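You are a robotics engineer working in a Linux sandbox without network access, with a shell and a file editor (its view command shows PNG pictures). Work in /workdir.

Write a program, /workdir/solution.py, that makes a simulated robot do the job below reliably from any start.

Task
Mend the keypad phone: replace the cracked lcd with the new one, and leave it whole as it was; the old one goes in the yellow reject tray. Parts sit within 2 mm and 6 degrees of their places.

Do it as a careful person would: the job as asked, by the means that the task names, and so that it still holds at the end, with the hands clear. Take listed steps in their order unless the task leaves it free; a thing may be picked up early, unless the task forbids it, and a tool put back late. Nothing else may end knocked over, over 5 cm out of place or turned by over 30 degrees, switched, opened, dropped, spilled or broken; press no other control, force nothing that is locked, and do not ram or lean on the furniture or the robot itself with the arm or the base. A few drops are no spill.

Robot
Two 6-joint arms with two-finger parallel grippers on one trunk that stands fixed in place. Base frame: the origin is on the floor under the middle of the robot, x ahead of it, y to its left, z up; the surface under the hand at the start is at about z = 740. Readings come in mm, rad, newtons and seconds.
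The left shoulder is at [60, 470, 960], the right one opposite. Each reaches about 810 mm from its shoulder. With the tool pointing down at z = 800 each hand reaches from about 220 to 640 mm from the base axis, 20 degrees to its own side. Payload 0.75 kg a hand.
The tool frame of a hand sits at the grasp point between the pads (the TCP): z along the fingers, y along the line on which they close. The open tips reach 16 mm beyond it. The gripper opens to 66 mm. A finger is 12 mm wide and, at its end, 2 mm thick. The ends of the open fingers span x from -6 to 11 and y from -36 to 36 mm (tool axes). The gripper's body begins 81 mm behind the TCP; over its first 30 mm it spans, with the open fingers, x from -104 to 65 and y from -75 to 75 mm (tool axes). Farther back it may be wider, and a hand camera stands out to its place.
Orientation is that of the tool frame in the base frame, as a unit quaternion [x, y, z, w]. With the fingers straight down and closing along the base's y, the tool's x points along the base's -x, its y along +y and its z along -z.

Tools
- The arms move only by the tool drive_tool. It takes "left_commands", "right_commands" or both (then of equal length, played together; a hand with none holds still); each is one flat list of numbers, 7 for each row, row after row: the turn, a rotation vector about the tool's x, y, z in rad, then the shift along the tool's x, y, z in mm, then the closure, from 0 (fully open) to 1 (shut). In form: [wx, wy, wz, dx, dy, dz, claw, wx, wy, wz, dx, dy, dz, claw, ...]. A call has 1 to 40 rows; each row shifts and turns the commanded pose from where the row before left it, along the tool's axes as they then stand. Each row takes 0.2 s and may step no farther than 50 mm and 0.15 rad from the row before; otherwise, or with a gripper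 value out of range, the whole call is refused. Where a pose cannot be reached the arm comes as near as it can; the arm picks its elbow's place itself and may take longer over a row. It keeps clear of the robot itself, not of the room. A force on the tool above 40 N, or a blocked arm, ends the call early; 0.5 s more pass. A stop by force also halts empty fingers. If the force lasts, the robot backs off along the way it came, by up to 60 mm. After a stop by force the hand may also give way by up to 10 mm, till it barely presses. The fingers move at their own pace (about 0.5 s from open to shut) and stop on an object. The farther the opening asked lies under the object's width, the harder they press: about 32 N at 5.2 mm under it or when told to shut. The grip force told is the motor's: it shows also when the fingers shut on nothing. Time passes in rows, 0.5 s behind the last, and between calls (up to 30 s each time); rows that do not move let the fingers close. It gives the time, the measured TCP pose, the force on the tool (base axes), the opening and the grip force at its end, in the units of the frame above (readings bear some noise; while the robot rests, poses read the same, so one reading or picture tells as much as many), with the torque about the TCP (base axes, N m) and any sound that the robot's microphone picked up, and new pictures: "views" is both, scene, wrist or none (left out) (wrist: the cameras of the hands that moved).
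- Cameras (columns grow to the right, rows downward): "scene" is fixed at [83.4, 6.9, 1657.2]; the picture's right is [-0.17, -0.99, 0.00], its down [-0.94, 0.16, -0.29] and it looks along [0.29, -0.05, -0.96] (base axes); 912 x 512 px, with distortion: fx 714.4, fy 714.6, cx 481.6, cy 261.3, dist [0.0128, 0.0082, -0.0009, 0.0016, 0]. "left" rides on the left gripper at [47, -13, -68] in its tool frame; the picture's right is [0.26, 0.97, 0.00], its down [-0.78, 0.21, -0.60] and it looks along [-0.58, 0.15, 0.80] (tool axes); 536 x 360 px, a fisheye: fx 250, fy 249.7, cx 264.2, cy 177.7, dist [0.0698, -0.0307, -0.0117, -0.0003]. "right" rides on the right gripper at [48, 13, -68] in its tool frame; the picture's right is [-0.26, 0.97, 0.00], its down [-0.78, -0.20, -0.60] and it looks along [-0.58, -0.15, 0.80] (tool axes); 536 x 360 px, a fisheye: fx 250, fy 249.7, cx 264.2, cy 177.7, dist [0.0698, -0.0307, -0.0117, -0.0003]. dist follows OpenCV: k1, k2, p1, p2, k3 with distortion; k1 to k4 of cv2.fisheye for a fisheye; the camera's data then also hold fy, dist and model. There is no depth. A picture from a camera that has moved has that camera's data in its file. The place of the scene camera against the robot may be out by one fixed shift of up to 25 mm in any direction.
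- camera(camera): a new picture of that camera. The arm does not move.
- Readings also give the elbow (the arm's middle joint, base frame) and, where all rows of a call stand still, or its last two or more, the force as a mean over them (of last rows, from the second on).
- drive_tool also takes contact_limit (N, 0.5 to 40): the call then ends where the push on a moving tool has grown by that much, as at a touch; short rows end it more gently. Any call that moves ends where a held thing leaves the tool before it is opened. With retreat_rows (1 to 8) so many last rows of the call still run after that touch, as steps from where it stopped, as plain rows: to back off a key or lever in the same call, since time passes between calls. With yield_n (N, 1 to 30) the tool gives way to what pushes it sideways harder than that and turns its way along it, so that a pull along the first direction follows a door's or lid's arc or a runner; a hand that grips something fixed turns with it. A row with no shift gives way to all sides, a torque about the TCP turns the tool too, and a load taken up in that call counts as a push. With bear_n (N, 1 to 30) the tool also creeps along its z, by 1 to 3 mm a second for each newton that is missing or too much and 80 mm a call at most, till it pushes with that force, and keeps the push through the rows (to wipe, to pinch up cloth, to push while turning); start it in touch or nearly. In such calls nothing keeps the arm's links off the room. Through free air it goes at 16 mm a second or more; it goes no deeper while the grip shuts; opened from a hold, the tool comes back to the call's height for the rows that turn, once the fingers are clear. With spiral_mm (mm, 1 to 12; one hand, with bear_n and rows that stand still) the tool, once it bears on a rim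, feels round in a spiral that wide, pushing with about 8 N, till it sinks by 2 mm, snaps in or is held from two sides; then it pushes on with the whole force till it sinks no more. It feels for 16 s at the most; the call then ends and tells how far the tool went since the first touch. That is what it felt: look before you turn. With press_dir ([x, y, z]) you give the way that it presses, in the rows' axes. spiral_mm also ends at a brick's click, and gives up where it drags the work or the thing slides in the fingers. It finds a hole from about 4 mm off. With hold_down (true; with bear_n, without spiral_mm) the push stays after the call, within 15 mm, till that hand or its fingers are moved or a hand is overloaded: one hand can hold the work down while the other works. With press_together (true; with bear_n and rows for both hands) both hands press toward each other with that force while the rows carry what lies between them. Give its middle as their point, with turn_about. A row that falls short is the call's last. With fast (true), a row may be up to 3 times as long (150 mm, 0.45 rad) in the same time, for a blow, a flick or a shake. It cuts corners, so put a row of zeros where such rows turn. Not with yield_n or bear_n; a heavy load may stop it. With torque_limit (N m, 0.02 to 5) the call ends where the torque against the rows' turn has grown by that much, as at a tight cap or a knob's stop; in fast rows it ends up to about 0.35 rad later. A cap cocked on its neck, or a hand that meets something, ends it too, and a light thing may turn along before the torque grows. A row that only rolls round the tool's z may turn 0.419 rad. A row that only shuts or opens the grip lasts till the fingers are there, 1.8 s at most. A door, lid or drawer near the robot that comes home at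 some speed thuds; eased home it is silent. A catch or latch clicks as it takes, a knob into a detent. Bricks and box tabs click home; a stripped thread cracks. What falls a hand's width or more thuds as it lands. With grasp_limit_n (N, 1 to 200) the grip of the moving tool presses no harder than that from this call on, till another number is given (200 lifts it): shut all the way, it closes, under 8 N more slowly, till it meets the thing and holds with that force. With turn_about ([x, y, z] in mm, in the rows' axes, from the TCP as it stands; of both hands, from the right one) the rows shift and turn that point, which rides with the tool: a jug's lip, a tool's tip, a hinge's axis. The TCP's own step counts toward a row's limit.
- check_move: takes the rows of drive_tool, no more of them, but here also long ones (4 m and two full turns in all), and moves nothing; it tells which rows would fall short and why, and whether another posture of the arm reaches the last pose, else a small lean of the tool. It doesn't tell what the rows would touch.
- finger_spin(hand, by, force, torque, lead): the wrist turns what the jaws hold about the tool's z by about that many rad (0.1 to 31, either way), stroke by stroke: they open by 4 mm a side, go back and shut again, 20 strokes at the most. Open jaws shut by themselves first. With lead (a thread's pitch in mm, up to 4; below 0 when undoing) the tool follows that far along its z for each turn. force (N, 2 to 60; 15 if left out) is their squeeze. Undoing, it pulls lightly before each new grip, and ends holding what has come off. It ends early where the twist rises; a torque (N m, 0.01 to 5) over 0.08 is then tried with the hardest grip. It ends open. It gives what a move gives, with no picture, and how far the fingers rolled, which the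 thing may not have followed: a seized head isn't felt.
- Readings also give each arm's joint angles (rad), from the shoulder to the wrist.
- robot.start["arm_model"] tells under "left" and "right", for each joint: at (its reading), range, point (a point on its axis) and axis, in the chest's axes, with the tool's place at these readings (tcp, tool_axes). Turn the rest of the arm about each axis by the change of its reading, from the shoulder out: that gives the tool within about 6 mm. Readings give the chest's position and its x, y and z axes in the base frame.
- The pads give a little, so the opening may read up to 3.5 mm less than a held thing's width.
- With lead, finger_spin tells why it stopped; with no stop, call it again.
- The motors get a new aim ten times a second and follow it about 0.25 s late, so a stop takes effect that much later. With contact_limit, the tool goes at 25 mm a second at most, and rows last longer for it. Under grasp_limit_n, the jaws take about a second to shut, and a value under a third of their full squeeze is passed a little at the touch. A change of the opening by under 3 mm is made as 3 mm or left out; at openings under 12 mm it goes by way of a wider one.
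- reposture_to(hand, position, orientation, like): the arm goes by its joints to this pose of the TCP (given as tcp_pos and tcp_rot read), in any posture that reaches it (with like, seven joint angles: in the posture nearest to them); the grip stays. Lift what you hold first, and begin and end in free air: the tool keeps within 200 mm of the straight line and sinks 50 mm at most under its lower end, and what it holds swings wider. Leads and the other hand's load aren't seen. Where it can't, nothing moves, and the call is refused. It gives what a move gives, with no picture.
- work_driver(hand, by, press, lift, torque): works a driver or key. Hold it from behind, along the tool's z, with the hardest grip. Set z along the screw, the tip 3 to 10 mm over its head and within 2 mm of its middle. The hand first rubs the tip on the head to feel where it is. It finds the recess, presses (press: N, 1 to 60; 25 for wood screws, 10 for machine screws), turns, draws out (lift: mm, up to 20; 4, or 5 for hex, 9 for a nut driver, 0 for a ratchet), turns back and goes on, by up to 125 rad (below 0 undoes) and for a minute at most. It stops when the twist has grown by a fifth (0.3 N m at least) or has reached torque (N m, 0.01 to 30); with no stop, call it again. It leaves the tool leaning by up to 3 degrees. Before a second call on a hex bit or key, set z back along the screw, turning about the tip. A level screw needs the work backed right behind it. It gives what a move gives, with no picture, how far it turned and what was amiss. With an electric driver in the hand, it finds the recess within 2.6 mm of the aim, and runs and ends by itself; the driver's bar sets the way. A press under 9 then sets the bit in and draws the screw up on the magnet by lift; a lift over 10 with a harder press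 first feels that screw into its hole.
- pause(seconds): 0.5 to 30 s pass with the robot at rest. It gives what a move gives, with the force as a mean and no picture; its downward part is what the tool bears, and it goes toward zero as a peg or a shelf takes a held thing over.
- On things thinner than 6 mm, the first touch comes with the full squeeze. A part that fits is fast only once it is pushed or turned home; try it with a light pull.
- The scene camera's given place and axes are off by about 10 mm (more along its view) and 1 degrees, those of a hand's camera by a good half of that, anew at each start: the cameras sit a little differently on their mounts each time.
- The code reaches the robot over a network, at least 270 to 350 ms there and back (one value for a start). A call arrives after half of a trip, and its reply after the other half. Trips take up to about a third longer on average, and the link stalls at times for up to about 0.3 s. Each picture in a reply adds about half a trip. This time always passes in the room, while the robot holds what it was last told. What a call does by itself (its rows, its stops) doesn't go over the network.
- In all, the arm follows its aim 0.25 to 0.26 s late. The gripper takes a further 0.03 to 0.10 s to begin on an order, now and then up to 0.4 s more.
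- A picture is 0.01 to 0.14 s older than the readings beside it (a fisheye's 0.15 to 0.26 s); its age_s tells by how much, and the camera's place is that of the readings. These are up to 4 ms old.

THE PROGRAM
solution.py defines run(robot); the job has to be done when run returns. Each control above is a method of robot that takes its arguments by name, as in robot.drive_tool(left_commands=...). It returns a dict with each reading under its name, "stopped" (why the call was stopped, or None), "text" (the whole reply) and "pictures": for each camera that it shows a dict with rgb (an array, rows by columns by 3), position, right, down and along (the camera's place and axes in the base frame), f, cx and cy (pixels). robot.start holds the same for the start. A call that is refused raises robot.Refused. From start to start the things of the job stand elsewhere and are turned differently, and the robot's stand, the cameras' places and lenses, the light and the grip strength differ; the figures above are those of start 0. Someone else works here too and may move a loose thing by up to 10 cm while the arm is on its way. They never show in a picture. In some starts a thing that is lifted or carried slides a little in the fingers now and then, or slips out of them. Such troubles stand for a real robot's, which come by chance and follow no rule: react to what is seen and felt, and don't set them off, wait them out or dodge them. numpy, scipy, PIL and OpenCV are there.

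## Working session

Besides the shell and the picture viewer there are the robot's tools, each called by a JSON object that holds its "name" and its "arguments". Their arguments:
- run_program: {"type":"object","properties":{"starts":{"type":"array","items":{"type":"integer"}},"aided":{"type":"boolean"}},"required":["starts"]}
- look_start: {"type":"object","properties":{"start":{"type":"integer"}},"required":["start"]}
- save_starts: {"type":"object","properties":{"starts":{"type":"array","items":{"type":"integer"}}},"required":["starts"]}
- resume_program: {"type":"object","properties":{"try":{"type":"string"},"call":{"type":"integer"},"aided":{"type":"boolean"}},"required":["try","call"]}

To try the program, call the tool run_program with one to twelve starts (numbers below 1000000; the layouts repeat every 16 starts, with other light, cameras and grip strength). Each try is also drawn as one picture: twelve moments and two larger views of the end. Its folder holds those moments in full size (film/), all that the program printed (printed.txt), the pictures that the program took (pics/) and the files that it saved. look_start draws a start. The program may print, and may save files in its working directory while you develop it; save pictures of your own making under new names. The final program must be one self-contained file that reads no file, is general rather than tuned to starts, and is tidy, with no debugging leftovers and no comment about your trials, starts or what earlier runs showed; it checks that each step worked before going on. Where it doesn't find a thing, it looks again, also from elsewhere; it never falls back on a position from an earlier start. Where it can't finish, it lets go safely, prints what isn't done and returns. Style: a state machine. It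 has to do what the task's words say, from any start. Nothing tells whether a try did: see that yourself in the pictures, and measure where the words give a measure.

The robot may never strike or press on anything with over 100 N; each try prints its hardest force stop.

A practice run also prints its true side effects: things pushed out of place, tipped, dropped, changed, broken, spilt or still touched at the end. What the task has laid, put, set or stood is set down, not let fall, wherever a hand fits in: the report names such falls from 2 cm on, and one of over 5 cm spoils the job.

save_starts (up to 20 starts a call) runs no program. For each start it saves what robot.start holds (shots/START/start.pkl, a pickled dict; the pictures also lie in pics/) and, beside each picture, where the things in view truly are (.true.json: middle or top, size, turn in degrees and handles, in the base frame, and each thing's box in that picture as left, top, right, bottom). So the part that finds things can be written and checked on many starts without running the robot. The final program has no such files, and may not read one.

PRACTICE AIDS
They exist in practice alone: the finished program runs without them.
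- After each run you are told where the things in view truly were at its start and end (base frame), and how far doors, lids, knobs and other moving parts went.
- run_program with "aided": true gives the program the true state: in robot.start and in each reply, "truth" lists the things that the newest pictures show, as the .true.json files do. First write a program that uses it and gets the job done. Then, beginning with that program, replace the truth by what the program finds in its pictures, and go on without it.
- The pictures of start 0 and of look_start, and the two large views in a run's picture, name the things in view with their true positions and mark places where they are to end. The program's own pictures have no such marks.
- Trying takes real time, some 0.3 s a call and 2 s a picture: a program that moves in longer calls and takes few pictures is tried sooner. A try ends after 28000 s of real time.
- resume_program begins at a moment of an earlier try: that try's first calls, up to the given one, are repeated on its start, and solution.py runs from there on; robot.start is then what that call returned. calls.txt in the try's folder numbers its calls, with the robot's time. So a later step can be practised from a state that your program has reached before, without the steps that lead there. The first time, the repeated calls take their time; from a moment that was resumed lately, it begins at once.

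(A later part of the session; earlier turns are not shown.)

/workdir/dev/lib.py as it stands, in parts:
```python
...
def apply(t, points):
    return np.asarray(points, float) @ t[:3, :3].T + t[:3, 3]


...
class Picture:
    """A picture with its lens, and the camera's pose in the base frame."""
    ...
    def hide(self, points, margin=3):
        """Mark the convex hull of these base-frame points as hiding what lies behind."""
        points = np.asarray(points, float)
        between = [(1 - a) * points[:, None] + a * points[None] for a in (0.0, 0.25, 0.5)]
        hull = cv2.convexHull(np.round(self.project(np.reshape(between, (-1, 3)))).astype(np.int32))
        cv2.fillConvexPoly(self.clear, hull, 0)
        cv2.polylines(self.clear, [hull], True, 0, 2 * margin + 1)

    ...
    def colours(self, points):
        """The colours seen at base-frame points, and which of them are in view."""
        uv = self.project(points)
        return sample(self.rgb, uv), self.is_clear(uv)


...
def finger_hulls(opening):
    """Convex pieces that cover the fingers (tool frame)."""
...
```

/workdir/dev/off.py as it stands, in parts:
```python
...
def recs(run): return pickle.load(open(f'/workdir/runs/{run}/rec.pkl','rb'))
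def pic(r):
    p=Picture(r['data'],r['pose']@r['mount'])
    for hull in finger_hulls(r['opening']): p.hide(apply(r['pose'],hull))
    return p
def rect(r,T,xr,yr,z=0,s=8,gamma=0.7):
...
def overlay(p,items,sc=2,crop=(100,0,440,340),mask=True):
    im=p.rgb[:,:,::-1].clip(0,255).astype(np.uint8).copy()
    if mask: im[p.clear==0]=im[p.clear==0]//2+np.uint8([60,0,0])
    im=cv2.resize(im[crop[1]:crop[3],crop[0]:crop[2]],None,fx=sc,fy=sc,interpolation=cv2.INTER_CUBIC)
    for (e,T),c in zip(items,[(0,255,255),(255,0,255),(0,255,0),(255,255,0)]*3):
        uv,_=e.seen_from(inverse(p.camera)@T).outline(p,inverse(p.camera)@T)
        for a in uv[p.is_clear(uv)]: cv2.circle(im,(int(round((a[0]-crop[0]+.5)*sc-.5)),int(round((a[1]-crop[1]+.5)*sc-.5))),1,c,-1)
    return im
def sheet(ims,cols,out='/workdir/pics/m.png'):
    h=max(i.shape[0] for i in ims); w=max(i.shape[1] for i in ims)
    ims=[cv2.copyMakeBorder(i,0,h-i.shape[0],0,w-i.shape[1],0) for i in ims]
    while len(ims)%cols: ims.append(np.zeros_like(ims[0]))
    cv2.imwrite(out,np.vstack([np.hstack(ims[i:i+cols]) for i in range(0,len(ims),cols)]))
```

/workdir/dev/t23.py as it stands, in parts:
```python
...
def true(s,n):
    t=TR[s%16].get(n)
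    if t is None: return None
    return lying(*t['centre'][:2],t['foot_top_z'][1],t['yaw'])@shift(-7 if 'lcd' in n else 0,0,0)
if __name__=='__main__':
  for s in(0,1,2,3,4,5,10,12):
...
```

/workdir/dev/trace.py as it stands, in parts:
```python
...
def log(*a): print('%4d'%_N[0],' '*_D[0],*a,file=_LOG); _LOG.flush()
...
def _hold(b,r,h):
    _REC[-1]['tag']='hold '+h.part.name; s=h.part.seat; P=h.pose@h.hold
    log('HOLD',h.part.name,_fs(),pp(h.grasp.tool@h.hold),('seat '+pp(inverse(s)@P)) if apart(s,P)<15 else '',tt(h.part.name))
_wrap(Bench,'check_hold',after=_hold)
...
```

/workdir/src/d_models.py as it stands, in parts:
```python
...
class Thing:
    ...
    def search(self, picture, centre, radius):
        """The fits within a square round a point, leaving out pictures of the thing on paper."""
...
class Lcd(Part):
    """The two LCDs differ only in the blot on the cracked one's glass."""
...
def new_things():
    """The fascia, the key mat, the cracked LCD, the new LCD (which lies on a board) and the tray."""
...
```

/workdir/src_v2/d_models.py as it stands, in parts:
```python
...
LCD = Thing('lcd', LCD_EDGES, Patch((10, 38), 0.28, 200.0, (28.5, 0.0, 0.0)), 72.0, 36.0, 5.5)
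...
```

```bash
cd /workdir; sed -i "s/if apart(s,P)<15 else/if s is not None and apart(s,P)<15 else/" dev/trace.py; cat > dev/lg.sh <<'E'
#!/bin/bash
# lg.sh run from to [pattern to drop]
awk -v a=${2:-0} -v b=${3:-99999} '$1>=a && $1<=b' /workdir/runs/$1/log.txt | grep -v "${4:-^XXX}" | sed -e 's/ F\[[^]]*\]//; s/ trail \[[^]]*\]//; s/  */ /g; s/\.0,/,/g' | cut -c1-${W:-230}
E
chmod +x dev/lg.sh; for s in 0 3; do echo == $s; grep -n '=====' runs/030_start$s/log.txt | cut -c1-70 | tr '\n' ';'; echo; done; dev/lg.sh 030_start0 112 170 'fly\|land\|File\|lift'; echo; dev/lg.sh 030_start3 30 200 'fly\|land\|File\|lift\|sink'
```

```text
== 0
1:   0  ===== prepare t 0.0 wall 0 cpu 1;4:  10  ===== find t 15.5 wall 10 cpu 2;27:  32  ===== fascia_off t 73.2 wall 50 cpu 12;48:  57  ===== mat_off t 114.6 wall 72 cpu 13;68:  86  ===== note_seat t 163.9 wall 95 cpu 15;78:  99  ===== reject_lcd t 186.6 wall 105 cpu 16;88: 106  ===== recover t 207.5 wall 116 cpu 19;89: 106  ===== reject_lcd t 207.5 wall 116 cpu 19;108: 131  ===== recover t 251.5 wall 137 cpu 22;110: 132  ===== reject_lcd t 253.8 wall 138 cpu 22;119: 139  ===== recover t 269.6 wall 149 cpu 25;120: 139  ===== reject_lcd t 269.6 wall 149 cpu 25;
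== 3
1:   0  ===== prepare t 0.0 wall 0 cpu 1;4:  10  ===== find t 15.7 wall 10 cpu 2;21:  26  ===== fascia_off t 61.0 wall 40 cpu 9;37:  41  ===== recover t 88.0 wall 54 cpu 11;38:  42  ===== fascia_off t 89.1 wall 55 cpu 11;61:  72  ===== mat_off t 139.1 wall 81 cpu 14;85: 113  ===== note_seat t 203.7 wall 110 cpu 16;95: 128  ===== reject_lcd t 229.2 wall 120 cpu 17;112: 149  ===== recover t 276.6 wall 142 cpu 20;114: 150  ===== reject_lcd t 278.9 wall 143 cpu 20;131: 172  ===== recover t 327.6 wall 165 cpu 23;133: 173  ===== reject_lcd t 329.9 wall 166 cpu 23;
 112 SIGHT cracked LCD 0.74/116 0.27/37x 0.46/62x off 1.4 [377.0 65.2 771.0] yaw -92.1 rp [2.9 -0.7] tips [22.5 6.3 64.3] TRUE [376, 50, 770.0] y-90.0 t0 [767, 772.0]
 115 SIGHT cracked LCD 0.83/130 off 4.8 [372.4 66.9 772.9] yaw -91.8 rp [3.0 -0.5] tips [1.2 4.0 10.1] TRUE [376, 50, 770.0] y-90.0 t0 [767, 772.0]
 122 sink True r [371.1 65.2 786.8] op 48.0 miss [0.5 0.9 0.5][0.2 -0.1 0.1] load 0.0
 123 SIGHT cracked LCD 0.83/129 off 1.1 [371.3 66.8 773.2] yaw -91.8 rp [3.0 -0.4] tips [0.8 0.5 -3.0] TRUE [376, 50, 770.0] y-90.0 t0 [767, 772.0]
 128 sink True r [369.6 64.8 787.0] op 48.0 miss [0.9 1.2 0.6][0.1 0.1 -0.3] load -0.8
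 129 SIGHT cracked LCD 0.83/129 off 0.2 [371.2 66.6 773.1] yaw -91.6 rp [2.9 -0.4] tips [1.0 -1.1 -2.6] TRUE [376, 50, 770.0] y-90.0 t0 [767, 772.0]
 130 open 0.0 r [370.5 64.8 786.3] op 38.1 32.1
 131 MISHAP the fingers did not close on the cracked LCD alone 
 131 ===== recover t 251.5 wall 137 cpu 22
 132 ===== reject_lcd t 253.8 wall 138 cpu 22
 136 SIGHT tray 1.00/88 1.00/88 off 0.5 [371.8 -203.5 760.8] yaw 114.5 rp [-2.6 2.8] tips [-0.2 -4.4 73.3] TRUE [366, -208, 751.0] y-65.0 t0 [740, 762.0]
 136 PICK cracked LCD right tilt -12 strain [581.0 29.5]
 139 SIGHT cracked LCD 0.82/128 0.25/34x 0.59/80x off 7.0 [377.8 64.8 771.9] yaw -92.5 rp [3.2 -0.8] tips [16.7 -3.4 63.3] TRUE [376, 50, 770.0] y-90.0 t0 [767, 772.0]
 139 MISHAP the cracked LCD lies too far for this grasp 
 139 ===== recover t 269.6 wall 149 cpu 25
 139 ===== reject_lcd t 269.6 wall 149 cpu 25
 142 SIGHT tray 1.00/89 1.00/89 off 0.3 [372.1 -203.5 760.8] yaw 114.4 rp [-2.8 2.8] tips [-1.6 -4.6 76.7] TRUE [366, -208, 751.0] y-65.0 t0 [740, 762.0]
 142 PICK cracked LCD right tilt -16 strain [570.4 29.8]
 145 SIGHT cracked LCD 0.76/118 0.25/34x 0.60/81x off 1.1 [377.0 65.2 771.0] yaw -92.1 rp [3.0 -0.7] tips [20.6 4.1 66.1] TRUE [376, 50, 770.0] y-90.0 t0 [767, 772.0]
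 148 SIGHT cracked LCD 0.83/130 off 4.7 [372.5 66.6 772.8] yaw -91.8 rp [3.0 -0.7] tips [3.6 4.0 7.1] TRUE [376, 50, 770.0] y-90.0 t0 [767, 772.0]
 156 sink True r [371.5 66.6 786.2] op 48.0 miss [0.2 -0.7 1.6][-0.2 0.0 0.2] load 0.8
 157 SIGHT cracked LCD 0.82/128 off 1.3 [371.2 66.8 773.1] yaw -91.7 rp [2.8 -0.5] tips [-0.6 1.0 -3.5] TRUE [376, 50, 770.0] y-90.0 t0 [767, 772.0]
 164 sink True r [370.4 65.7 788.6] op 48.0 miss [-0.0 0.3 -0.5][-0.3 0.4 0.1] load 1.2
 165 SIGHT cracked LCD 0.82/128 off 0.2 [371.3 66.8 772.9] yaw -91.6 rp [2.9 -0.5] tips [0.3 -0.1 -0.9] TRUE [376, 50, 770.0] y-90.0 t0 [767, 772.0]
 166 open 0.0 r [370.6 65.6 788.1] op 34.8 32.3
 167 !! ['heard: pop']
 168 Traceback (most recent call last):
 168 end wall 176

 32 SIGHT fascia 1.00/266 off 2.8 [374.2 121.3 774.5] yaw -91.3 rp [2.5 -1.4] tips [1.1 3.5 13.7] TRUE [376, 130, 770.0] y-90.0 t0 [767, 774.0]
 37 SIGHT fascia 0.99/263 off 1.0 [373.3 122.0 774.7] yaw -91.4 rp [2.5 -1.5] tips [-1.5 -0.7 -5.8] TRUE [376, 130, 770.0] y-90.0 t0 [767, 774.0]
 38 open 0.0 l [372.7 119.6 785.0] op 48.8 33.7
 39 !! ['heard: pop']
 40 HOLD fascia 0.96/261 [1.4 0.0 5.5] yaw -0.1 rp [0.6 -0.2] seat [0.3 -1.0 16.3] yaw -0.2 rp [0.1 0.4] TRUE [374, 130, 787.0] y-90.0 t0 [783, 791.0]
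 41 !! stopped in row 7 (left hand): the held thing left the tool; the commanded pose is now the measured one ['stopped in row 7 (left hand): the held thing left the tool; the commanded pose is now the measured one']
 41 MISHAP the fascia slipped out of the fingers 
 41 ===== recover t 88.0 wall 54 cpu 11
 42 ===== fascia_off t 89.1 wall 55 cpu 11
 42 PICK fascia left tilt 0 strain [370.8 -37.9]
 46 SIGHT fascia 0.34/97x 0.98/275 off 45.4 [289.0 137.5 747.8] yaw -106.2 rp [2.7 -0.8] tips [-32.1 -10.3 71.8] TRUE [289, 148, 743.0] y-105.0 t0 [740, 747.0]
 49 SIGHT fascia 0.93/257 0.51/118x off 1.1 [289.1 137.3 747.0] yaw -106.3 rp [3.4 -0.8] tips [-0.3 3.9 69.6] TRUE [289, 148, 743.0] y-105.0 t0 [740, 747.0]
 52 SIGHT fascia 0.94/252 off 3.4 [286.0 137.9 747.3] yaw -106.4 rp [3.0 -1.1] tips [0.4 3.9 12.4] TRUE [289, 148, 743.0] y-105.0 t0 [740, 747.0]
 58 SIGHT fascia 0.94/250 off 0.7 [285.5 138.5 747.6] yaw -106.4 rp [2.7 -1.1] tips [0.2 -0.1 -4.8] TRUE [289, 148, 743.0] y-105.0 t0 [740, 747.0]
 59 open 0.0 l [284.1 135.3 758.7] op 48.8 32.9
 61 HOLD fascia 0.92/246 [-0.4 0.0 4.9] yaw 0.0 rp [0.3 -0.1] TRUE [290, 147, 762.0] y-105.0 t0 [759, 766.0]
 62 LOWER fascia [288.8 30.8 747.0] yaw -91.1 rp [3.4 -1.5]
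 68 touch True l [288.0 27.3 762.7] op 48.8 part [288.7 31.0 751.6] yaw -91.3 rp [3.2 -1.4] load 3.9
 72 SIGHT fascia 0.99/271 off 4.6 [289.8 30.6 747.9] yaw -91.3 rp [2.3 -1.9] tips [-1.7 -0.2 15.6] TRUE [294, 41, 743.0] y-90.0 t0 [740, 747.0]
 72 ===== mat_off t 139.1 wall 81 cpu 14
 72 PICK key mat left tilt 0 strain [486.9 -40.5]
 76 SIGHT key mat 0.80/157 0.81/158 0.29/57x 0.47/92x off 4.9 [376.8 92.9 771.7] yaw -91.4 rp [1.3 -1.5] tips [0.6 1.7 74.0] TRUE [376, 104, 772.0] y-90.0 t0 [768, 775.0]
 79 SIGHT key mat 0.93/182 off 3.4 [374.0 94.4 774.4] yaw -91.4 rp [2.1 -2.5] tips [1.1 3.2 9.6] TRUE [376, 104, 772.0] y-90.0 t0 [768, 775.0]
 86 SIGHT key mat 0.92/180 off 0.8 [373.4 94.8 775.1] yaw -91.7 rp [1.9 -2.5] tips [-1.2 -0.4 -4.4] TRUE [376, 104, 772.0] y-90.0 t0 [768, 775.0]
 93 SIGHT key mat 0.91/178 off 0.4 [373.4 94.6 774.7] yaw -91.5 rp [1.9 -2.7] tips [-0.8 -1.3 -2.7] TRUE [376, 104, 772.0] y-90.0 t0 [768, 775.0]
 94 open 0.0 l [372.7 92.8 788.0] op 33.9 33.5
 96 HOLD key mat 0.92/181 [0.7 0.2 3.0] yaw 0.2 rp [0.4 0.1] seat [-0.5 -0.6 16.4] yaw 0.1 rp [-0.1 0.4] TRUE [374, 105, 788.0] y-90.0 t0 [784, 792.0]
 97 LOWER key mat [296.8 190.8 747.2] yaw -91.1 rp [1.8 -2.2]
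 109 touch True l [295.7 188.2 759.4] op 33.9 part [296.3 190.5 746.3] yaw -91.4 rp [1.8 -2.2] load 7.1
 113 SIGHT key mat 0.97/190 off 1.0 [297.3 189.9 746.6] yaw -91.3 rp [1.8 -2.4] tips [0.7 -0.1 16.6] TRUE [299, 199, 744.0] y-90.0 t0 [740, 747.0]
 113 ===== note_seat t 203.7 wall 110 cpu 16
 117 SIGHT cracked LCD 0.90/140 0.19/25x off 1.3 [377.5 148.0 772.3] yaw -90.8 rp [3.4 0.5] tips [-0.2 3.6 68.1] TRUE [376, 150, 770.0] y-90.0 t0 [767, 772.0]
 120 SIGHT cracked LCD 0.90/141 off 3.6 [374.1 148.2 772.5] yaw -91.2 rp [2.6 -0.6] tips [-0.2 3.6 12.0] TRUE [376, 150, 770.0] y-90.0 t0 [767, 772.0]
 127 SIGHT cracked LCD 0.91/142 off 0.6 [373.9 148.8 773.0] yaw -91.2 rp [2.4 -0.5] tips [0.0 -0.2 -2.5] TRUE [376, 150, 770.0] y-90.0 t0 [767, 772.0]
 128 ===== reject_lcd t 229.2 wall 120 cpu 17
 132 SIGHT tray 1.00/99 1.00/99 off 0.3 [371.6 -142.1 761.5] yaw -121.9 rp [-0.0 0.4] tips [0.8 -1.6 68.1] TRUE [373, -145, 751.0] y-121.0 t0 [740, 762.0]
 132 PICK cracked LCD left tilt -32 strain [372.2 -57.2]
 137 SIGHT cracked LCD 0.78/122 0.22/30x off 9.9 [377.6 157.9 769.2] yaw -89.4 rp [3.4 1.9] tips [-31.5 1.7 62.9] TRUE [376, 150, 770.0] y-90.0 t0 [767, 772.0]
 140 SIGHT cracked LCD 0.86/134 off 3.0 [374.9 157.4 770.7] yaw -90.0 rp [2.8 1.5] tips [-2.5 1.2 10.7] TRUE [376, 150, 770.0] y-90.0 t0 [767, 772.0]
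 147 SIGHT cracked LCD 0.82/128 off 0.9 [374.1 157.5 770.4] yaw -90.0 rp [2.7 1.6] tips [0.3 0.8 -1.1] TRUE [376, 150, 770.0] y-90.0 t0 [767, 772.0]
 148 open 0.0 l [373.3 162.2 784.6] op 37.8 33.2
 149 MISHAP the fingers did not close on the cracked LCD alone 
 149 ===== recover t 276.6 wall 142 cpu 20
 150 ===== reject_lcd t 278.9 wall 143 cpu 20
 154 SIGHT tray 1.00/91 1.00/91 off 0.2 [371.7 -142.3 761.7] yaw -121.9 rp [0.0 0.4] tips [-0.2 0.8 71.4] TRUE [373, -145, 751.0] y-121.0 t0 [740, 762.0]
 154 PICK cracked LCD left tilt -32 strain [368.6 -56.0]
 159 SIGHT cracked LCD 0.81/127 0.30/41x off 3.4 [377.3 158.7 769.4] yaw -90.3 rp [2.3 2.2] tips [-35.8 1.4 61.9] TRUE [376, 150, 770.0] y-90.0 t0 [767, 772.0]
 162 SIGHT cracked LCD 0.83/130 off 2.7 [374.7 157.3 770.6] yaw -90.0 rp [2.7 1.5] tips [-4.0 -0.9 9.1] TRUE [376, 150, 770.0] y-90.0 t0 [767, 772.0]
 170 SIGHT cracked LCD 0.80/125 off 0.8 [373.9 157.6 770.1] yaw -90.0 rp [2.8 1.6] tips [0.3 0.7 -1.0] TRUE [376, 150, 770.0] y-90.0 t0 [767, 772.0]
 171 open 0.0 l [373.2 162.5 784.5] op 37.8 33.0
 172 MISHAP the fingers did not close on the cracked LCD alone 
 172 ===== recover t 327.6 wall 165 cpu 23
 173 ===== reject_lcd t 329.9 wall 166 cpu 23
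 177 SIGHT tray 1.00/95 1.00/95 off 0.3 [371.8 -142.0 761.5] yaw -121.9 rp [-0.0 0.5] tips [-0.3 -0.7 68.1] TRUE [373, -145, 751.0] y-121.0 t0 [740, 762.0]
 177 PICK cracked LCD left tilt -32 strain [368.1 -56.0]
 182 SIGHT cracked LCD 0.77/120 0.27/36x off 3.9 [377.5 158.4 769.5] yaw -89.3 rp [3.0 2.1] tips [-37.1 1.0 60.1] TRUE [376, 150, 770.0] y-90.0 t0 [767, 772.0]
 185 SIGHT cracked LCD 0.87/136 off 2.9 [374.9 157.3 770.4] yaw -89.9 rp [2.8 1.6] tips [-4.4 -0.1 9.3] TRUE [376, 150, 770.0] y-90.0 t0 [767, 772.0]
 193 SIGHT cracked LCD 0.83/130 off 0.9 [374.0 157.6 770.1] yaw -90.0 rp [2.6 1.7] tips [0.3 0.9 0.2] TRUE [376, 150, 770.0] y-90.0 t0 [767, 772.0]
 194 !! ['heard: pop']
 194 open 0.0 l [373.7 162.2 785.9] op 34.7 32.9
 196 Traceback (most recent call last):
 196 end wall 189
```

```bash
cd /workdir; dev/lg.sh 030_start13 85 125 'fly\|land\|File\|lift'; echo;  dev/lg.sh 030_start12 10 45 'fly\|land\|File\|lift\|sink'; dev/lg.sh 030_start12 110 170 'fly\|land\|File\|lift\|sink'
```

```text
 85 SIGHT key mat 0.95/186 off 0.3 [377.5 -99.4 773.8] yaw -89.5 rp [-0.9 1.1] tips [0.4 0.2 -3.1] TRUE [376, -97, 772.0] y-90.0 t0 [768, 775.0]
 86 open 0.0 r [377.5 -96.5 786.0] op 33.8 32.9
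 88 HOLD key mat 0.93/183 [-0.5 0.2 3.5] yaw -0.2 rp [0.3 -0.5] seat [0.5 -0.7 15.3] yaw -0.1 rp [0.4 -0.4] TRUE [375, -97, 787.0] y-90.0 t0 [783, 791.0]
 89 LOWER key mat [296.7 -3.8 747.2] yaw -89.6 rp [-0.5 0.7]
 92 sink True r [296.7 -3.2 764.2] op 33.8 miss [-0.1 2.3 0.5][0.6 0.1 0.1] load 0.4
 100 touch True r [296.7 -1.9 757.2] op 33.8 part [296.8 -4.8 744.7] yaw -89.7 rp [-0.4 0.3] load 5.3
 104 SIGHT key mat 1.00/196 off 0.9 [296.0 -5.5 744.4] yaw -89.5 rp [-0.5 1.2] tips [2.0 -1.6 14.1] TRUE [294, -2, 744.0] y-90.0 t0 [740, 747.0]
 104 ===== note_seat t 189.3 wall 97 cpu 13
 108 MISHAP the cracked LCD is not where it was 0.72/112 0.14/21x
 108 ===== recover t 202.5 wall 103 cpu 14
 108 ===== note_seat t 202.5 wall 103 cpu 14

 10 calibrate right 0.99 [50.6 11.2 -65.8]
 10 ===== find t 15.6 wall 10 cpu 2
 13 survey 0.99/278 0.70/94 0.20/27x 0.99/107 fascia[463.0 -58.3 774.0] yaw -90.5 rp [0.0 -0.0] new LCD[545.7 184.6 757.0] yaw -98.2 rp [0.0 -0.0] tray[564.7 18.6 762.0] yaw 100.1 rp [0.0 -0.0]
 16 SIGHT tray 0.12/11x 1.00/75 off 42.7 [522.4 3.0 760.1] yaw 100.4 rp [-1.9 0.5] tips [36.7 -47.2 60.0] TRUE [521, 7, 751.0] y101.0 t0 [740, 762.0]
 19 SIGHT tray 1.00/95 1.00/95 off 1.5 [522.1 1.6 761.1] yaw 100.3 rp [-2.0 -0.0] tips [30.1 0.5 54.9] TRUE [521, 7, 751.0] y101.0 t0 [740, 762.0]
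 22 SIGHT new LCD 0.15/23x 0.95/123 off 44.6 [502.1 167.1 752.6] yaw -95.9 rp [1.0 -0.2] tips [-19.9 45.5 83.2] TRUE [500, 164, 754.0] y-95.0 t0 [752, 757.0]
 25 SIGHT new LCD 0.91/142 0.91/142 off 3.1 [501.7 166.7 755.3] yaw -95.7 rp [1.7 0.3] tips [-1.3 0.1 62.1] TRUE [500, 164, 754.0] y-95.0 t0 [752, 757.0]
 29 MISHAP the fascia is not where it was 0.26/73x
 29 ===== recover t 69.5 wall 47 cpu 10
 29 ===== find t 69.5 wall 47 cpu 10
 31 survey 1.00/281 fascia[463.0 -58.3 774.0] yaw -90.5 rp [0.0 -0.0] new LCD[501.7 166.7 755.3] yaw -95.7 rp [1.7 0.3] tray[522.1 1.6 761.1] yaw 100.3 rp [-2.0 -0.0]
 34 SIGHT tray 1.00/78 1.00/78 off 1.4 [521.9 2.3 761.6] yaw 100.1 rp [-1.9 0.8] tips [10.7 -6.4 71.3] TRUE [521, 7, 751.0] y101.0 t0 [740, 762.0]
 37 SIGHT new LCD 0.92/144 0.92/144 off 0.3 [502.0 166.9 755.5] yaw -95.8 rp [1.6 0.4] tips [-0.1 0.8 67.8] TRUE [500, 164, 754.0] y-95.0 t0 [752, 757.0]
 41 SIGHT fascia 0.27/74x 0.91/196 off 36.1 [429.8 -72.2 771.6] yaw -87.6 rp [1.9 -0.6] tips [-11.7 34.8 69.0] TRUE [426, -70, 770.0] y-90.0 t0 [767, 774.0]
 44 SIGHT fascia 0.94/264 0.94/263 off 2.9 [428.6 -69.5 771.8] yaw -87.2 rp [2.2 -1.3] tips [4.5 1.3 63.1] TRUE [426, -70, 770.0] y-90.0 t0 [767, 774.0]
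 44 ===== fascia_off t 111.5 wall 69 cpu 16
 44 PICK fascia right tilt 0 strain [545.3 44.2]
 111 touch True r [426.7 -216.9 756.8] op 33.9 part [427.4 -220.3 744.0] yaw -87.0 rp [1.7 0.5] load 5.1
 115 SIGHT key mat 0.83/163 off 1.2 [428.5 -220.5 743.9] yaw -86.7 rp [1.8 0.6] tips [-0.7 -2.3 15.2] TRUE [427, -223, 744.0] y-90.0 t0 [740, 747.0]
 115 ===== note_seat t 222.2 wall 120 cpu 19
 119 SIGHT cracked LCD 0.88/137 0.27/37x off 7.4 [425.8 -49.0 770.7] yaw -90.3 rp [2.4 -0.1] tips [-32.6 5.7 67.3] TRUE [426, -50, 770.0] y-90.0 t0 [767, 772.0]
 122 SIGHT cracked LCD 0.88/137 off 1.9 [424.0 -47.5 771.2] yaw -90.5 rp [1.9 -0.3] tips [1.2 1.3 10.9] TRUE [426, -50, 770.0] y-90.0 t0 [767, 772.0]
 128 SIGHT cracked LCD 0.94/146 off 0.8 [423.3 -47.4 771.2] yaw -90.3 rp [2.0 -0.4] tips [-0.2 -1.0 -2.2] TRUE [426, -50, 770.0] y-90.0 t0 [767, 772.0]
 129 ===== reject_lcd t 251.9 wall 132 cpu 20
 133 SIGHT tray 1.00/78 1.00/78 off 0.1 [521.9 2.3 761.6] yaw 100.1 rp [-1.9 0.8] tips [11.1 -5.2 70.2] TRUE [521, 7, 751.0] y101.0 t0 [740, 762.0]
 133 PICK cracked LCD left tilt -20 strain [570.7 -38.9]
 136 MISHAP the cracked LCD is not where it was 0.85/132 0.21/28x
 136 ===== recover t 266.6 wall 140 cpu 23
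 136 ===== reject_lcd t 266.6 wall 140 cpu 23
 139 SIGHT tray 1.00/79 1.00/79 off 0.3 [521.9 2.1 761.4] yaw 100.1 rp [-1.9 0.8] tips [12.4 -5.5 67.2] TRUE [521, 7, 751.0] y101.0 t0 [740, 762.0]
```

```bash
cd /workdir/dev; cat > sh.py <<'E'
# sh.py run:n,n,... run:n ... [-z]   show recorded pictures with their fits
from off import *
import sys
TH={t.name:t for t in new_things()}
def getpic(r,mask=True):
    if r['pose'] is None: return Picture(r['data'])
    p=Picture(r['data'],r['pose']@r['mount'])
    if mask and not r.get('tag','').startswith('hold'):
        for hull in finger_hulls(r['opening']): p.hide(apply(r['pose'],hull))
    return p
def rec(run,n):
    return min(recs(run),key=lambda r:abs(r['n']-n))
if __name__=='__main__':
    z='-z' in sys.argv; ims=[]
    for a in sys.argv[1:]:
        if ':' not in a: continue
        run,ns=a.split(':')
        for n in ns.split(','):
            r=rec(run,int(n)); p=getpic(r); fs=sorted(r['fits'],key=lambda f:-f[3])[:1]
            h,w=p.rgb.shape[:2]
            im=overlay(p,[(TH[f[0]].edges,f[1]) for f in fs],2 if z else 1,(150,10,400,290) if z else (0,0,w,h),mask=not z)
            cv2.putText(im,f"{run} {r['n']} "+' '.join('%.2f'%f[2] for f in fs),(4,14),0,0.5,(255,255,0)); ims.append(im)
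    sheet(ims,4 if z else 3)
E
python3 sh.py 030_start13:108 030_start12:136,119,29,41 030_start0:112,129 030_start3:147,46; cat > t31.py <<'E'
from sh import *
import glob
for run in('030_start0','030_start13','030_start3','030_start12'):
    out={'cracked LCD':[],'new LCD':[]}
    for r in recs(run):
        for f in r['fits']:
            if 'LCD' in f[0] and f[2]>0.6 and r['pose'] is not None:
                p=getpic(r); light=p.colours(apply(f[1],Lcd.GLASS))[0].mean(1).reshape(27,35); d=np.linalg.norm(f[1][:3,3]-p.camera[:3,3])
                out[f[0]].append('%d:%.3f'%(d,np.std(light-cv2.GaussianBlur(light,(0,0),3.0))/(np.percentile(light,90)+30)))
    print(run,out)
E
python3 t31.py
```

```text
030_start0 {'cracked LCD': ['158:0.129', '105:0.150', '92:0.146', '160:0.113', '152:0.116', '96:0.136', '86:0.130', '87:0.127', '150:0.115', '153:0.114', '95:0.137', '85:0.130', '88:0.130', '88:0.124'], 'new LCD': ['165:0.011', '157:0.013', '157:0.013']}
030_start13 {'cracked LCD': ['155:0.053', '287:0.010', '355:0.056', '281:0.006', '247:0.012', '264:0.089', '349:0.084', '288:0.010', '358:0.075', '279:0.007', '248:0.013', '264:0.095', '289:0.009', '317:0.031', '279:0.007', '249:0.012', '265:0.096', '354:0.090', '290:0.010', '311:0.046', '281:0.006', '253:0.013', '274:0.051', '292:0.010', '301:0.040', '277:0.007', '253:0.013', '272:0.057', '167:0.013'], 'new LCD': ['153:0.020', '157:0.045', '157:0.045']}
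030_start3 {'cracked LCD': ['156:0.129', '103:0.138', '91:0.146', '155:0.109', '101:0.109', '92:0.099', '157:0.109', '101:0.106', '92:0.096', '157:0.112', '102:0.106', '93:0.098', '93:0.094'], 'new LCD': ['153:0.058']}
030_start12 {'cracked LCD': ['161:0.091', '96:0.117', '88:0.121', '156:0.079', '338:0.040', '360:0.051', '339:0.010', '340:0.043', '373:0.036', '305:0.108', '340:0.011', '337:0.039', '364:0.037', '337:0.009', '336:0.032', '365:0.038', '215:0.080', '337:0.011', '335:0.036', '362:0.034', '304:0.107', '214:0.081', '337:0.011', '338:0.037', '367:0.039', '326:0.035', '212:0.080'], 'new LCD': ['178:0.014', '147:0.042', '147:0.042', '152:0.043', '152:0.043']}
```

View /workdir/pics/m.png

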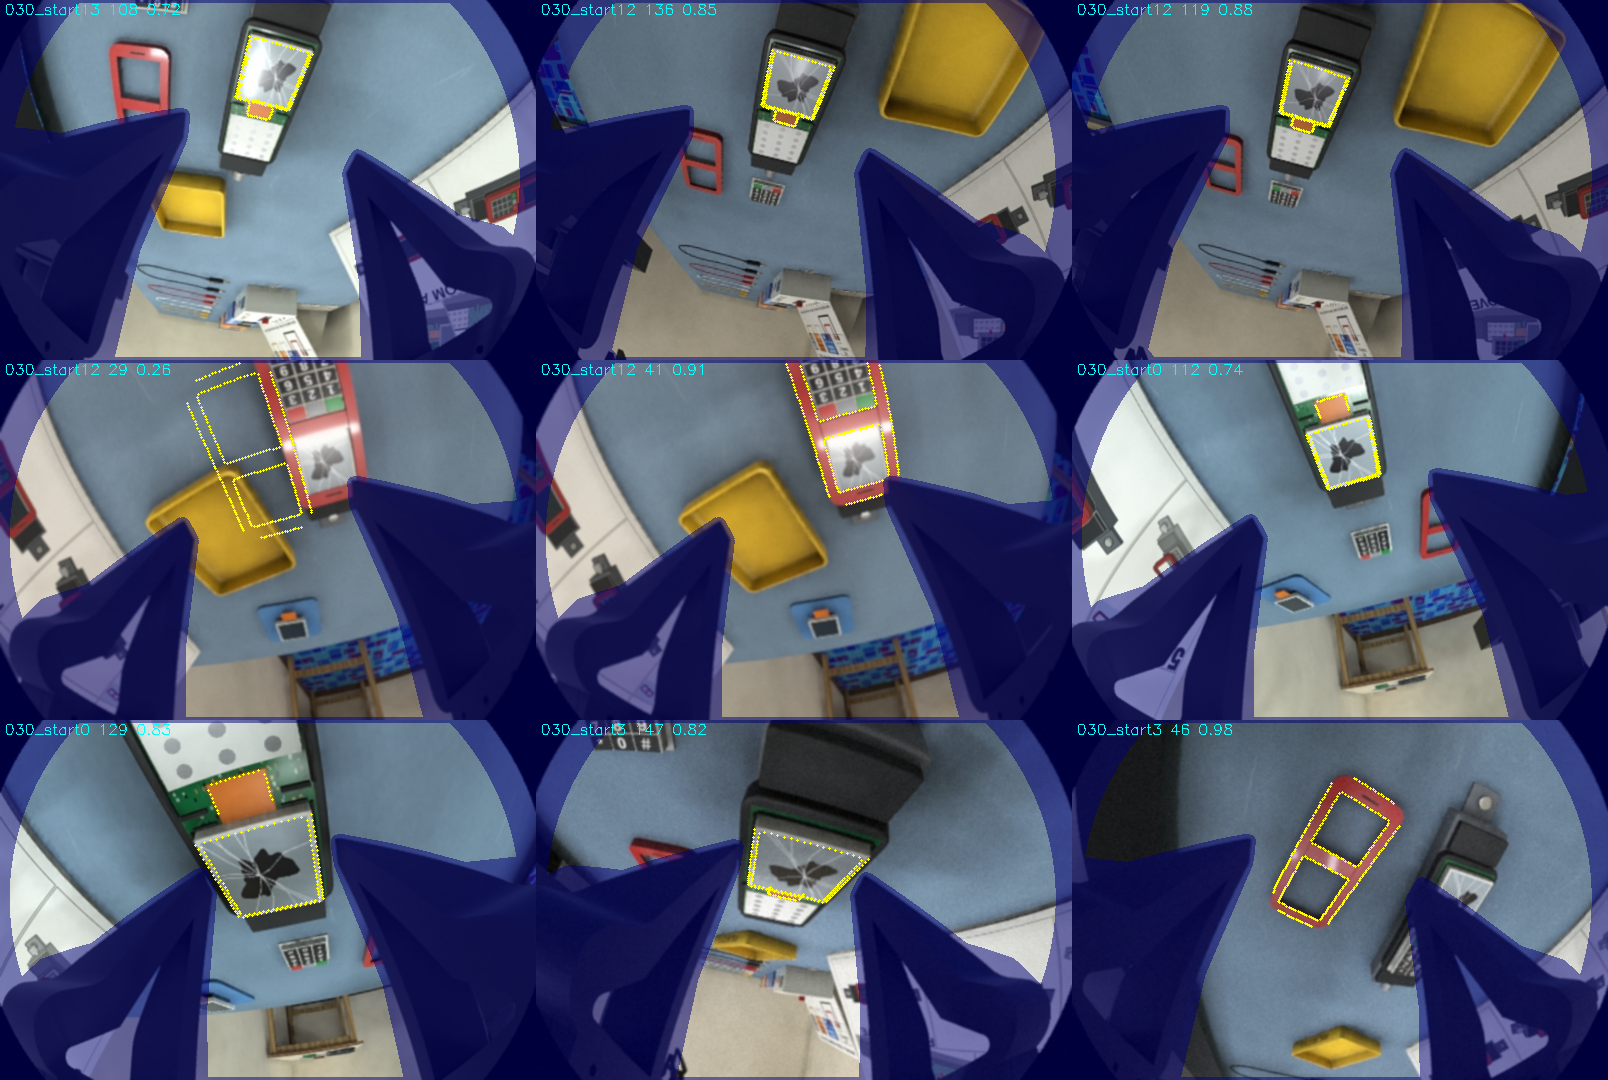

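```bash
cd /workdir/dev; python3 - <<'E'
from sh import *
r=rec('030_start13',108); r2=rec('030_start0',129); r3=rec('030_start3',127); r4=rec('030_start12',128)
ims=[rect(r,max(r['fits'],key=lambda f:f[3])[1],(-24,24),(-20,20),gamma=1) for r in (r,r2,r3,r4)]
sheet(ims,4)
E
cat > t31.py <<'E'
from sh import *
from t23 import true
def blot(p,T):
    light=p.colours(apply(T,Lcd.GLASS))[0].mean(1).reshape(27,35).astype(np.float32)
    closed=cv2.morphologyEx(light,cv2.MORPH_CLOSE,np.ones((21,21),np.uint8),borderType=cv2.BORDER_REPLICATE)
    return np.percentile((closed-light)/(closed+30),90)
for run in('030_start0','030_start13','030_start3','030_start12'):
    out={'cracked LCD':[],'new LCD':[]}
    for r in recs(run):
        for f in r['fits']:
            if 'LCD' in f[0] and f[2]>0.6 and r['pose'] is not None:
                p=getpic(r); d=np.linalg.norm(f[1][:3,3]-p.camera[:3,3])
                if d<200: out[f[0]].append('%.2f'%blot(p,f[1]))
    print(run,*[k+' '+' '.join(v) for k,v in out.items()])
N=new_things()[3]
for s in (1,3,7,8,13,15):
    for r in recs(f'027_start{s}'):
        if r['tag'][0]=='n':
            p=pic(r); f=max(N.search(p,true(s,'new lcd')[:3,3],100),key=lambda f:f.count); print('%.2f'%blot(p,f.pose),end=' ')
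E
python3 t31.py
```

```text
030_start0 cracked LCD 0.68 0.72 0.69 0.59 0.60 0.68 0.67 0.66 0.59 0.59 0.69 0.66 0.66 0.64 new LCD 0.07 0.05 0.05
030_start13 cracked LCD 0.27 0.04 new LCD 0.09 0.14 0.14
030_start3 cracked LCD 0.68 0.71 0.69 0.61 0.59 0.54 0.61 0.58 0.53 0.61 0.58 0.54 0.53 new LCD 0.40
030_start12 cracked LCD 0.48 0.57 0.57 0.42 new LCD 0.08 0.10 0.10 0.09 0.09
0.08 0.11 0.20 0.09 0.17 0.24 0.11 0.25 0.47 0.20 0.42 0.63 0.09 0.12 0.12 0.18 0.32 0.48 
```

View /workdir/pics/m.png

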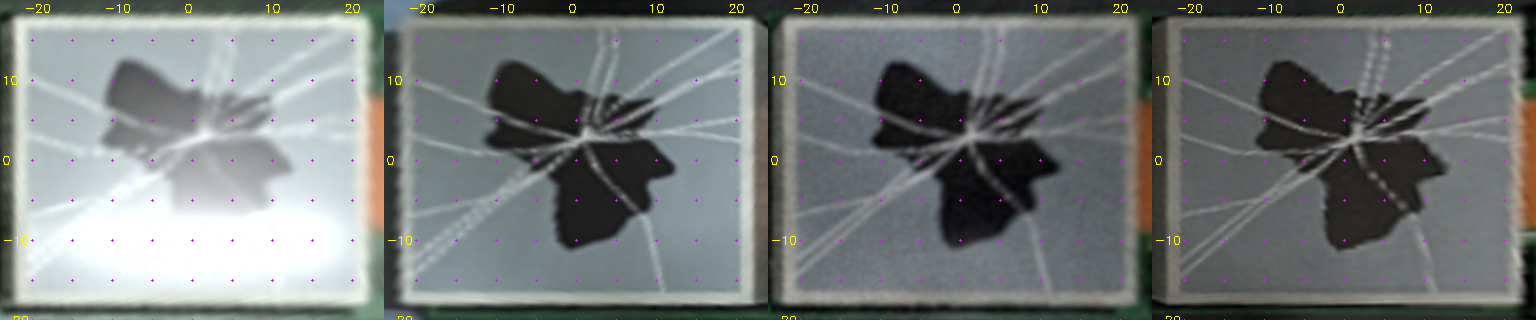

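```bash
cd /workdir; ls; wc -l src/*.py dev/trace.py; cat mk.sh; cat src/a_geo.py src/b_pic.py
```

```text
__pycache__
dev
mk.sh
pics
runs
shots
solution.py
src
src_v1
src_v2
start0
tools_ov.py
   92 src/a_geo.py
   91 src/b_pic.py
  151 src/c_fit.py
  182 src/d_models.py
  274 src/e_hand.py
  426 src/f_job.py
  102 dev/trace.py
 1318 total
#!/bin/bash
# ./mk.sh            traced build;  ./mk.sh final   plain build;  ./mk.sh <state.pkl>   traced build that resumes
cd /workdir; cat src/[a-z]_*.py > dev/lib.py
if [ "$1" = final ]; then cp dev/lib.py solution.py; else cat dev/lib.py dev/trace.py > solution.py; [ -n "$1" ] && echo "RESUME='$1'" >> solution.py; fi
python3 -m py_compile solution.py
import re
from collections import Counter
from contextlib import suppress
from enum import Enum

import cv2
import numpy as np
from scipy.spatial.transform import Rotation

# ---------------------------------------------------------------- rigid poses

UP = np.array([0.0, 0.0, 1.0])


def pose(rot=None, pos=(0.0, 0.0, 0.0)):
    out = np.eye(4)
    if rot is not None:
        out[:3, :3] = rot
    out[:3, 3] = pos
    return out


def shift(x=0.0, y=0.0, z=0.0):
    return pose(pos=(x, y, z))


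def turn(axis, degrees):
    return pose(Rotation.from_euler(axis, degrees, degrees=True).as_matrix())


def inverse(t):
    return pose(t[:3, :3].T, -t[:3, :3].T @ t[:3, 3])


def apply(t, points):
    return np.asarray(points, float) @ t[:3, :3].T + t[:3, 3]


def from_twist(v):
    """The pose with rotation vector v[:3] and position v[3:]."""
    return pose(Rotation.from_rotvec(v[:3]).as_matrix(), v[3:])


def to_twist(t):
    return np.r_[Rotation.from_matrix(t[:3, :3]).as_rotvec(), t[:3, 3]]


def gap(goal, now):
    """Turn and shift from one pose to another, in base axes."""
    return np.r_[Rotation.from_matrix(goal[:3, :3] @ now[:3, :3].T).as_rotvec(),
                 goal[:3, 3] - now[:3, 3]]


def moved(t, v):
    """A pose after a turn about its own origin and a shift, in base axes."""
    return pose(Rotation.from_rotvec(v[:3]).as_matrix() @ t[:3, :3], t[:3, 3] + v[3:])


def raised(t, height):
    return shift(z=height) @ t


def yaw_of(t):
    return np.degrees(np.arctan2(t[1, 0], t[0, 0]))


def lean_of(t):
    """Degrees between a pose's z and the z of the frame it is given in."""
    return np.degrees(np.arccos(np.clip(t[2, 2], -1.0, 1.0)))


def lying(x, y, z, yaw):
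    return shift(x, y, z) @ turn('z', yaw)


def with_height(t, z):
    return raised(t, z - t[2, 3])


def apart(a, b):
    """The level distance between two poses."""
    return np.hypot(*(a[:2, 3] - b[:2, 3]))


def wrapped(degrees):
    return (degrees + 180.0) % 360.0 - 180.0


def unit(v):
    return v / (np.linalg.norm(v, axis=-1, keepdims=True) + 1e-12)


# ------------------------------------------------------------------- pictures

class Picture:
    """A picture with its lens, and the camera's pose in the base frame."""

    def __init__(self, data, camera=None):
        self.rgb = cv2.GaussianBlur(np.asarray(data['rgb'], np.float32), (0, 0), 0.6)
        self.focal = np.array([data['f'], data.get('fy', data['f'])], float)
        self.centre = np.array([data['cx'], data['cy']], float)
        self.dist = np.r_[np.asarray(data.get('dist', []), float), np.zeros(5)]
        self.fisheye = data.get('model') == 'fisheye'
        if camera is None:
            u, _, v = np.linalg.svd(np.array([data['right'], data['down'], data['along']], float).T)
            camera = pose(u @ v, data['position'])
        self.camera = camera
        height, width = self.rgb.shape[:2]
        self.clear = np.zeros((height, width), np.uint8)
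        self.clear[3:-3, 3:-3] = 1
        if self.fisheye:
            v, u = np.ogrid[:height, :width]
            self.clear[np.hypot(u - self.centre[0], v - self.centre[1]) > 1.02 * self.focal[0]] = 0

    def pixels(self, points):
        """Pixels of points given in the camera's frame."""
        p, k = np.asarray(points, float), self.dist
        if self.fisheye:
            r = np.hypot(p[..., 0], p[..., 1]) + 1e-9
            t = np.minimum(np.arctan2(r, p[..., 2]), 1.35)
            t2 = t * t
            xy = p[..., :2] * (t * (1 + t2 * (k[0] + t2 * (k[1] + t2 * (k[2] + t2 * k[3])))) / r)[..., None]
        else:
            depth = np.maximum(p[..., 2], 1.0)
            a, b = np.clip(p[..., 0] / depth, -2, 2), np.clip(p[..., 1] / depth, -2, 2)
            r2 = a * a + b * b
            s = 1 + r2 * (k[0] + r2 * (k[1] + r2 * k[4]))
            xy = np.stack([a * s + 2 * k[2] * a * b + k[3] * (r2 + 2 * a * a),
                           b * s + k[2] * (r2 + 2 * b * b) + 2 * k[3] * a * b], -1)
        return xy * self.focal + self.centre

    def project(self, points):
        """Pixels of points given in the base frame."""
        return self.pixels(apply(inverse(self.camera), points))

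    def hide(self, points, margin=3):
        """Mark the convex hull of these base-frame points as hiding what lies behind."""
        points = np.asarray(points, float)
        between = [(1 - a) * points[:, None] + a * points[None] for a in (0.0, 0.25, 0.5)]
        hull = cv2.convexHull(np.round(self.project(np.reshape(between, (-1, 3)))).astype(np.int32))
        cv2.fillConvexPoly(self.clear, hull, 0)
        cv2.polylines(self.clear, [hull], True, 0, 2 * margin + 1)

    def is_clear(self, uv):
        height, width = self.clear.shape
        u = np.clip(np.round(uv[..., 0]).astype(int), 0, width - 1)
        v = np.clip(np.round(uv[..., 1]).astype(int), 0, height - 1)
        return self.clear[v, u] > 0

    def colours(self, points):
        """The colours seen at base-frame points, and which of them are in view."""
        uv = self.project(points)
        return sample(self.rgb, uv), self.is_clear(uv)


def sample(image, uv):
    """Bilinear samples of an image at an array of pixels of any shape."""
    flat = uv.reshape(-1, 2).astype(np.float32)
    count = len(flat)
    flat = np.vstack([flat, np.zeros((-count % 512, 2), np.float32)]).reshape(-1, 512, 2)
    out = cv2.remap(image, flat[..., 0], flat[..., 1], cv2.INTER_LINEAR, borderMode=cv2.BORDER_REPLICATE)
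    return out.reshape((-1,) + image.shape[2:])[:count].reshape(uv.shape[:-1] + image.shape[2:])


def find_edges(image, uv, normal, tint, reach):
    """Along each normal: the offset and height of the steepest fall of the tinted value."""
    steps = np.arange(-reach - 1.5, reach + 1.51, 0.5)
    side = normal[:, ::-1] * [1, -1]
    line = uv[:, None] + steps[None, :, None] * normal[:, None]
    colours = sum(sample(image, line + a * side[:, None]) for a in (-1, 0, 1)) / 3
    profile = np.einsum('nkc,nc->nk', colours, tint)
    fall = (profile[:, :-4] - profile[:, 4:] + profile[:, 1:-3] - profile[:, 3:-1]) / 1.5
    steps = steps[2:-2]
    peak = np.zeros(fall.shape, bool)
    peak[:, 1:-1] = (fall[:, 1:-1] >= fall[:, :-2]) & (fall[:, 1:-1] >= fall[:, 2:])
    merit = np.where(peak, np.sqrt(np.maximum(fall, 0)) * np.exp(-0.5 * (steps / reach) ** 2), 0)
    at = np.clip(merit.argmax(1), 1, len(steps) - 2)
    rows = np.arange(len(uv))
    a, b, c = fall[rows, at - 1], fall[rows, at], fall[rows, at + 1]
    offset = steps[at] + 0.5 * np.clip(0.5 * (a - c) / np.minimum(a - 2 * b + c, -1e-6), -1, 1)
    return offset, np.where(peak[rows, at], b, 0)
```

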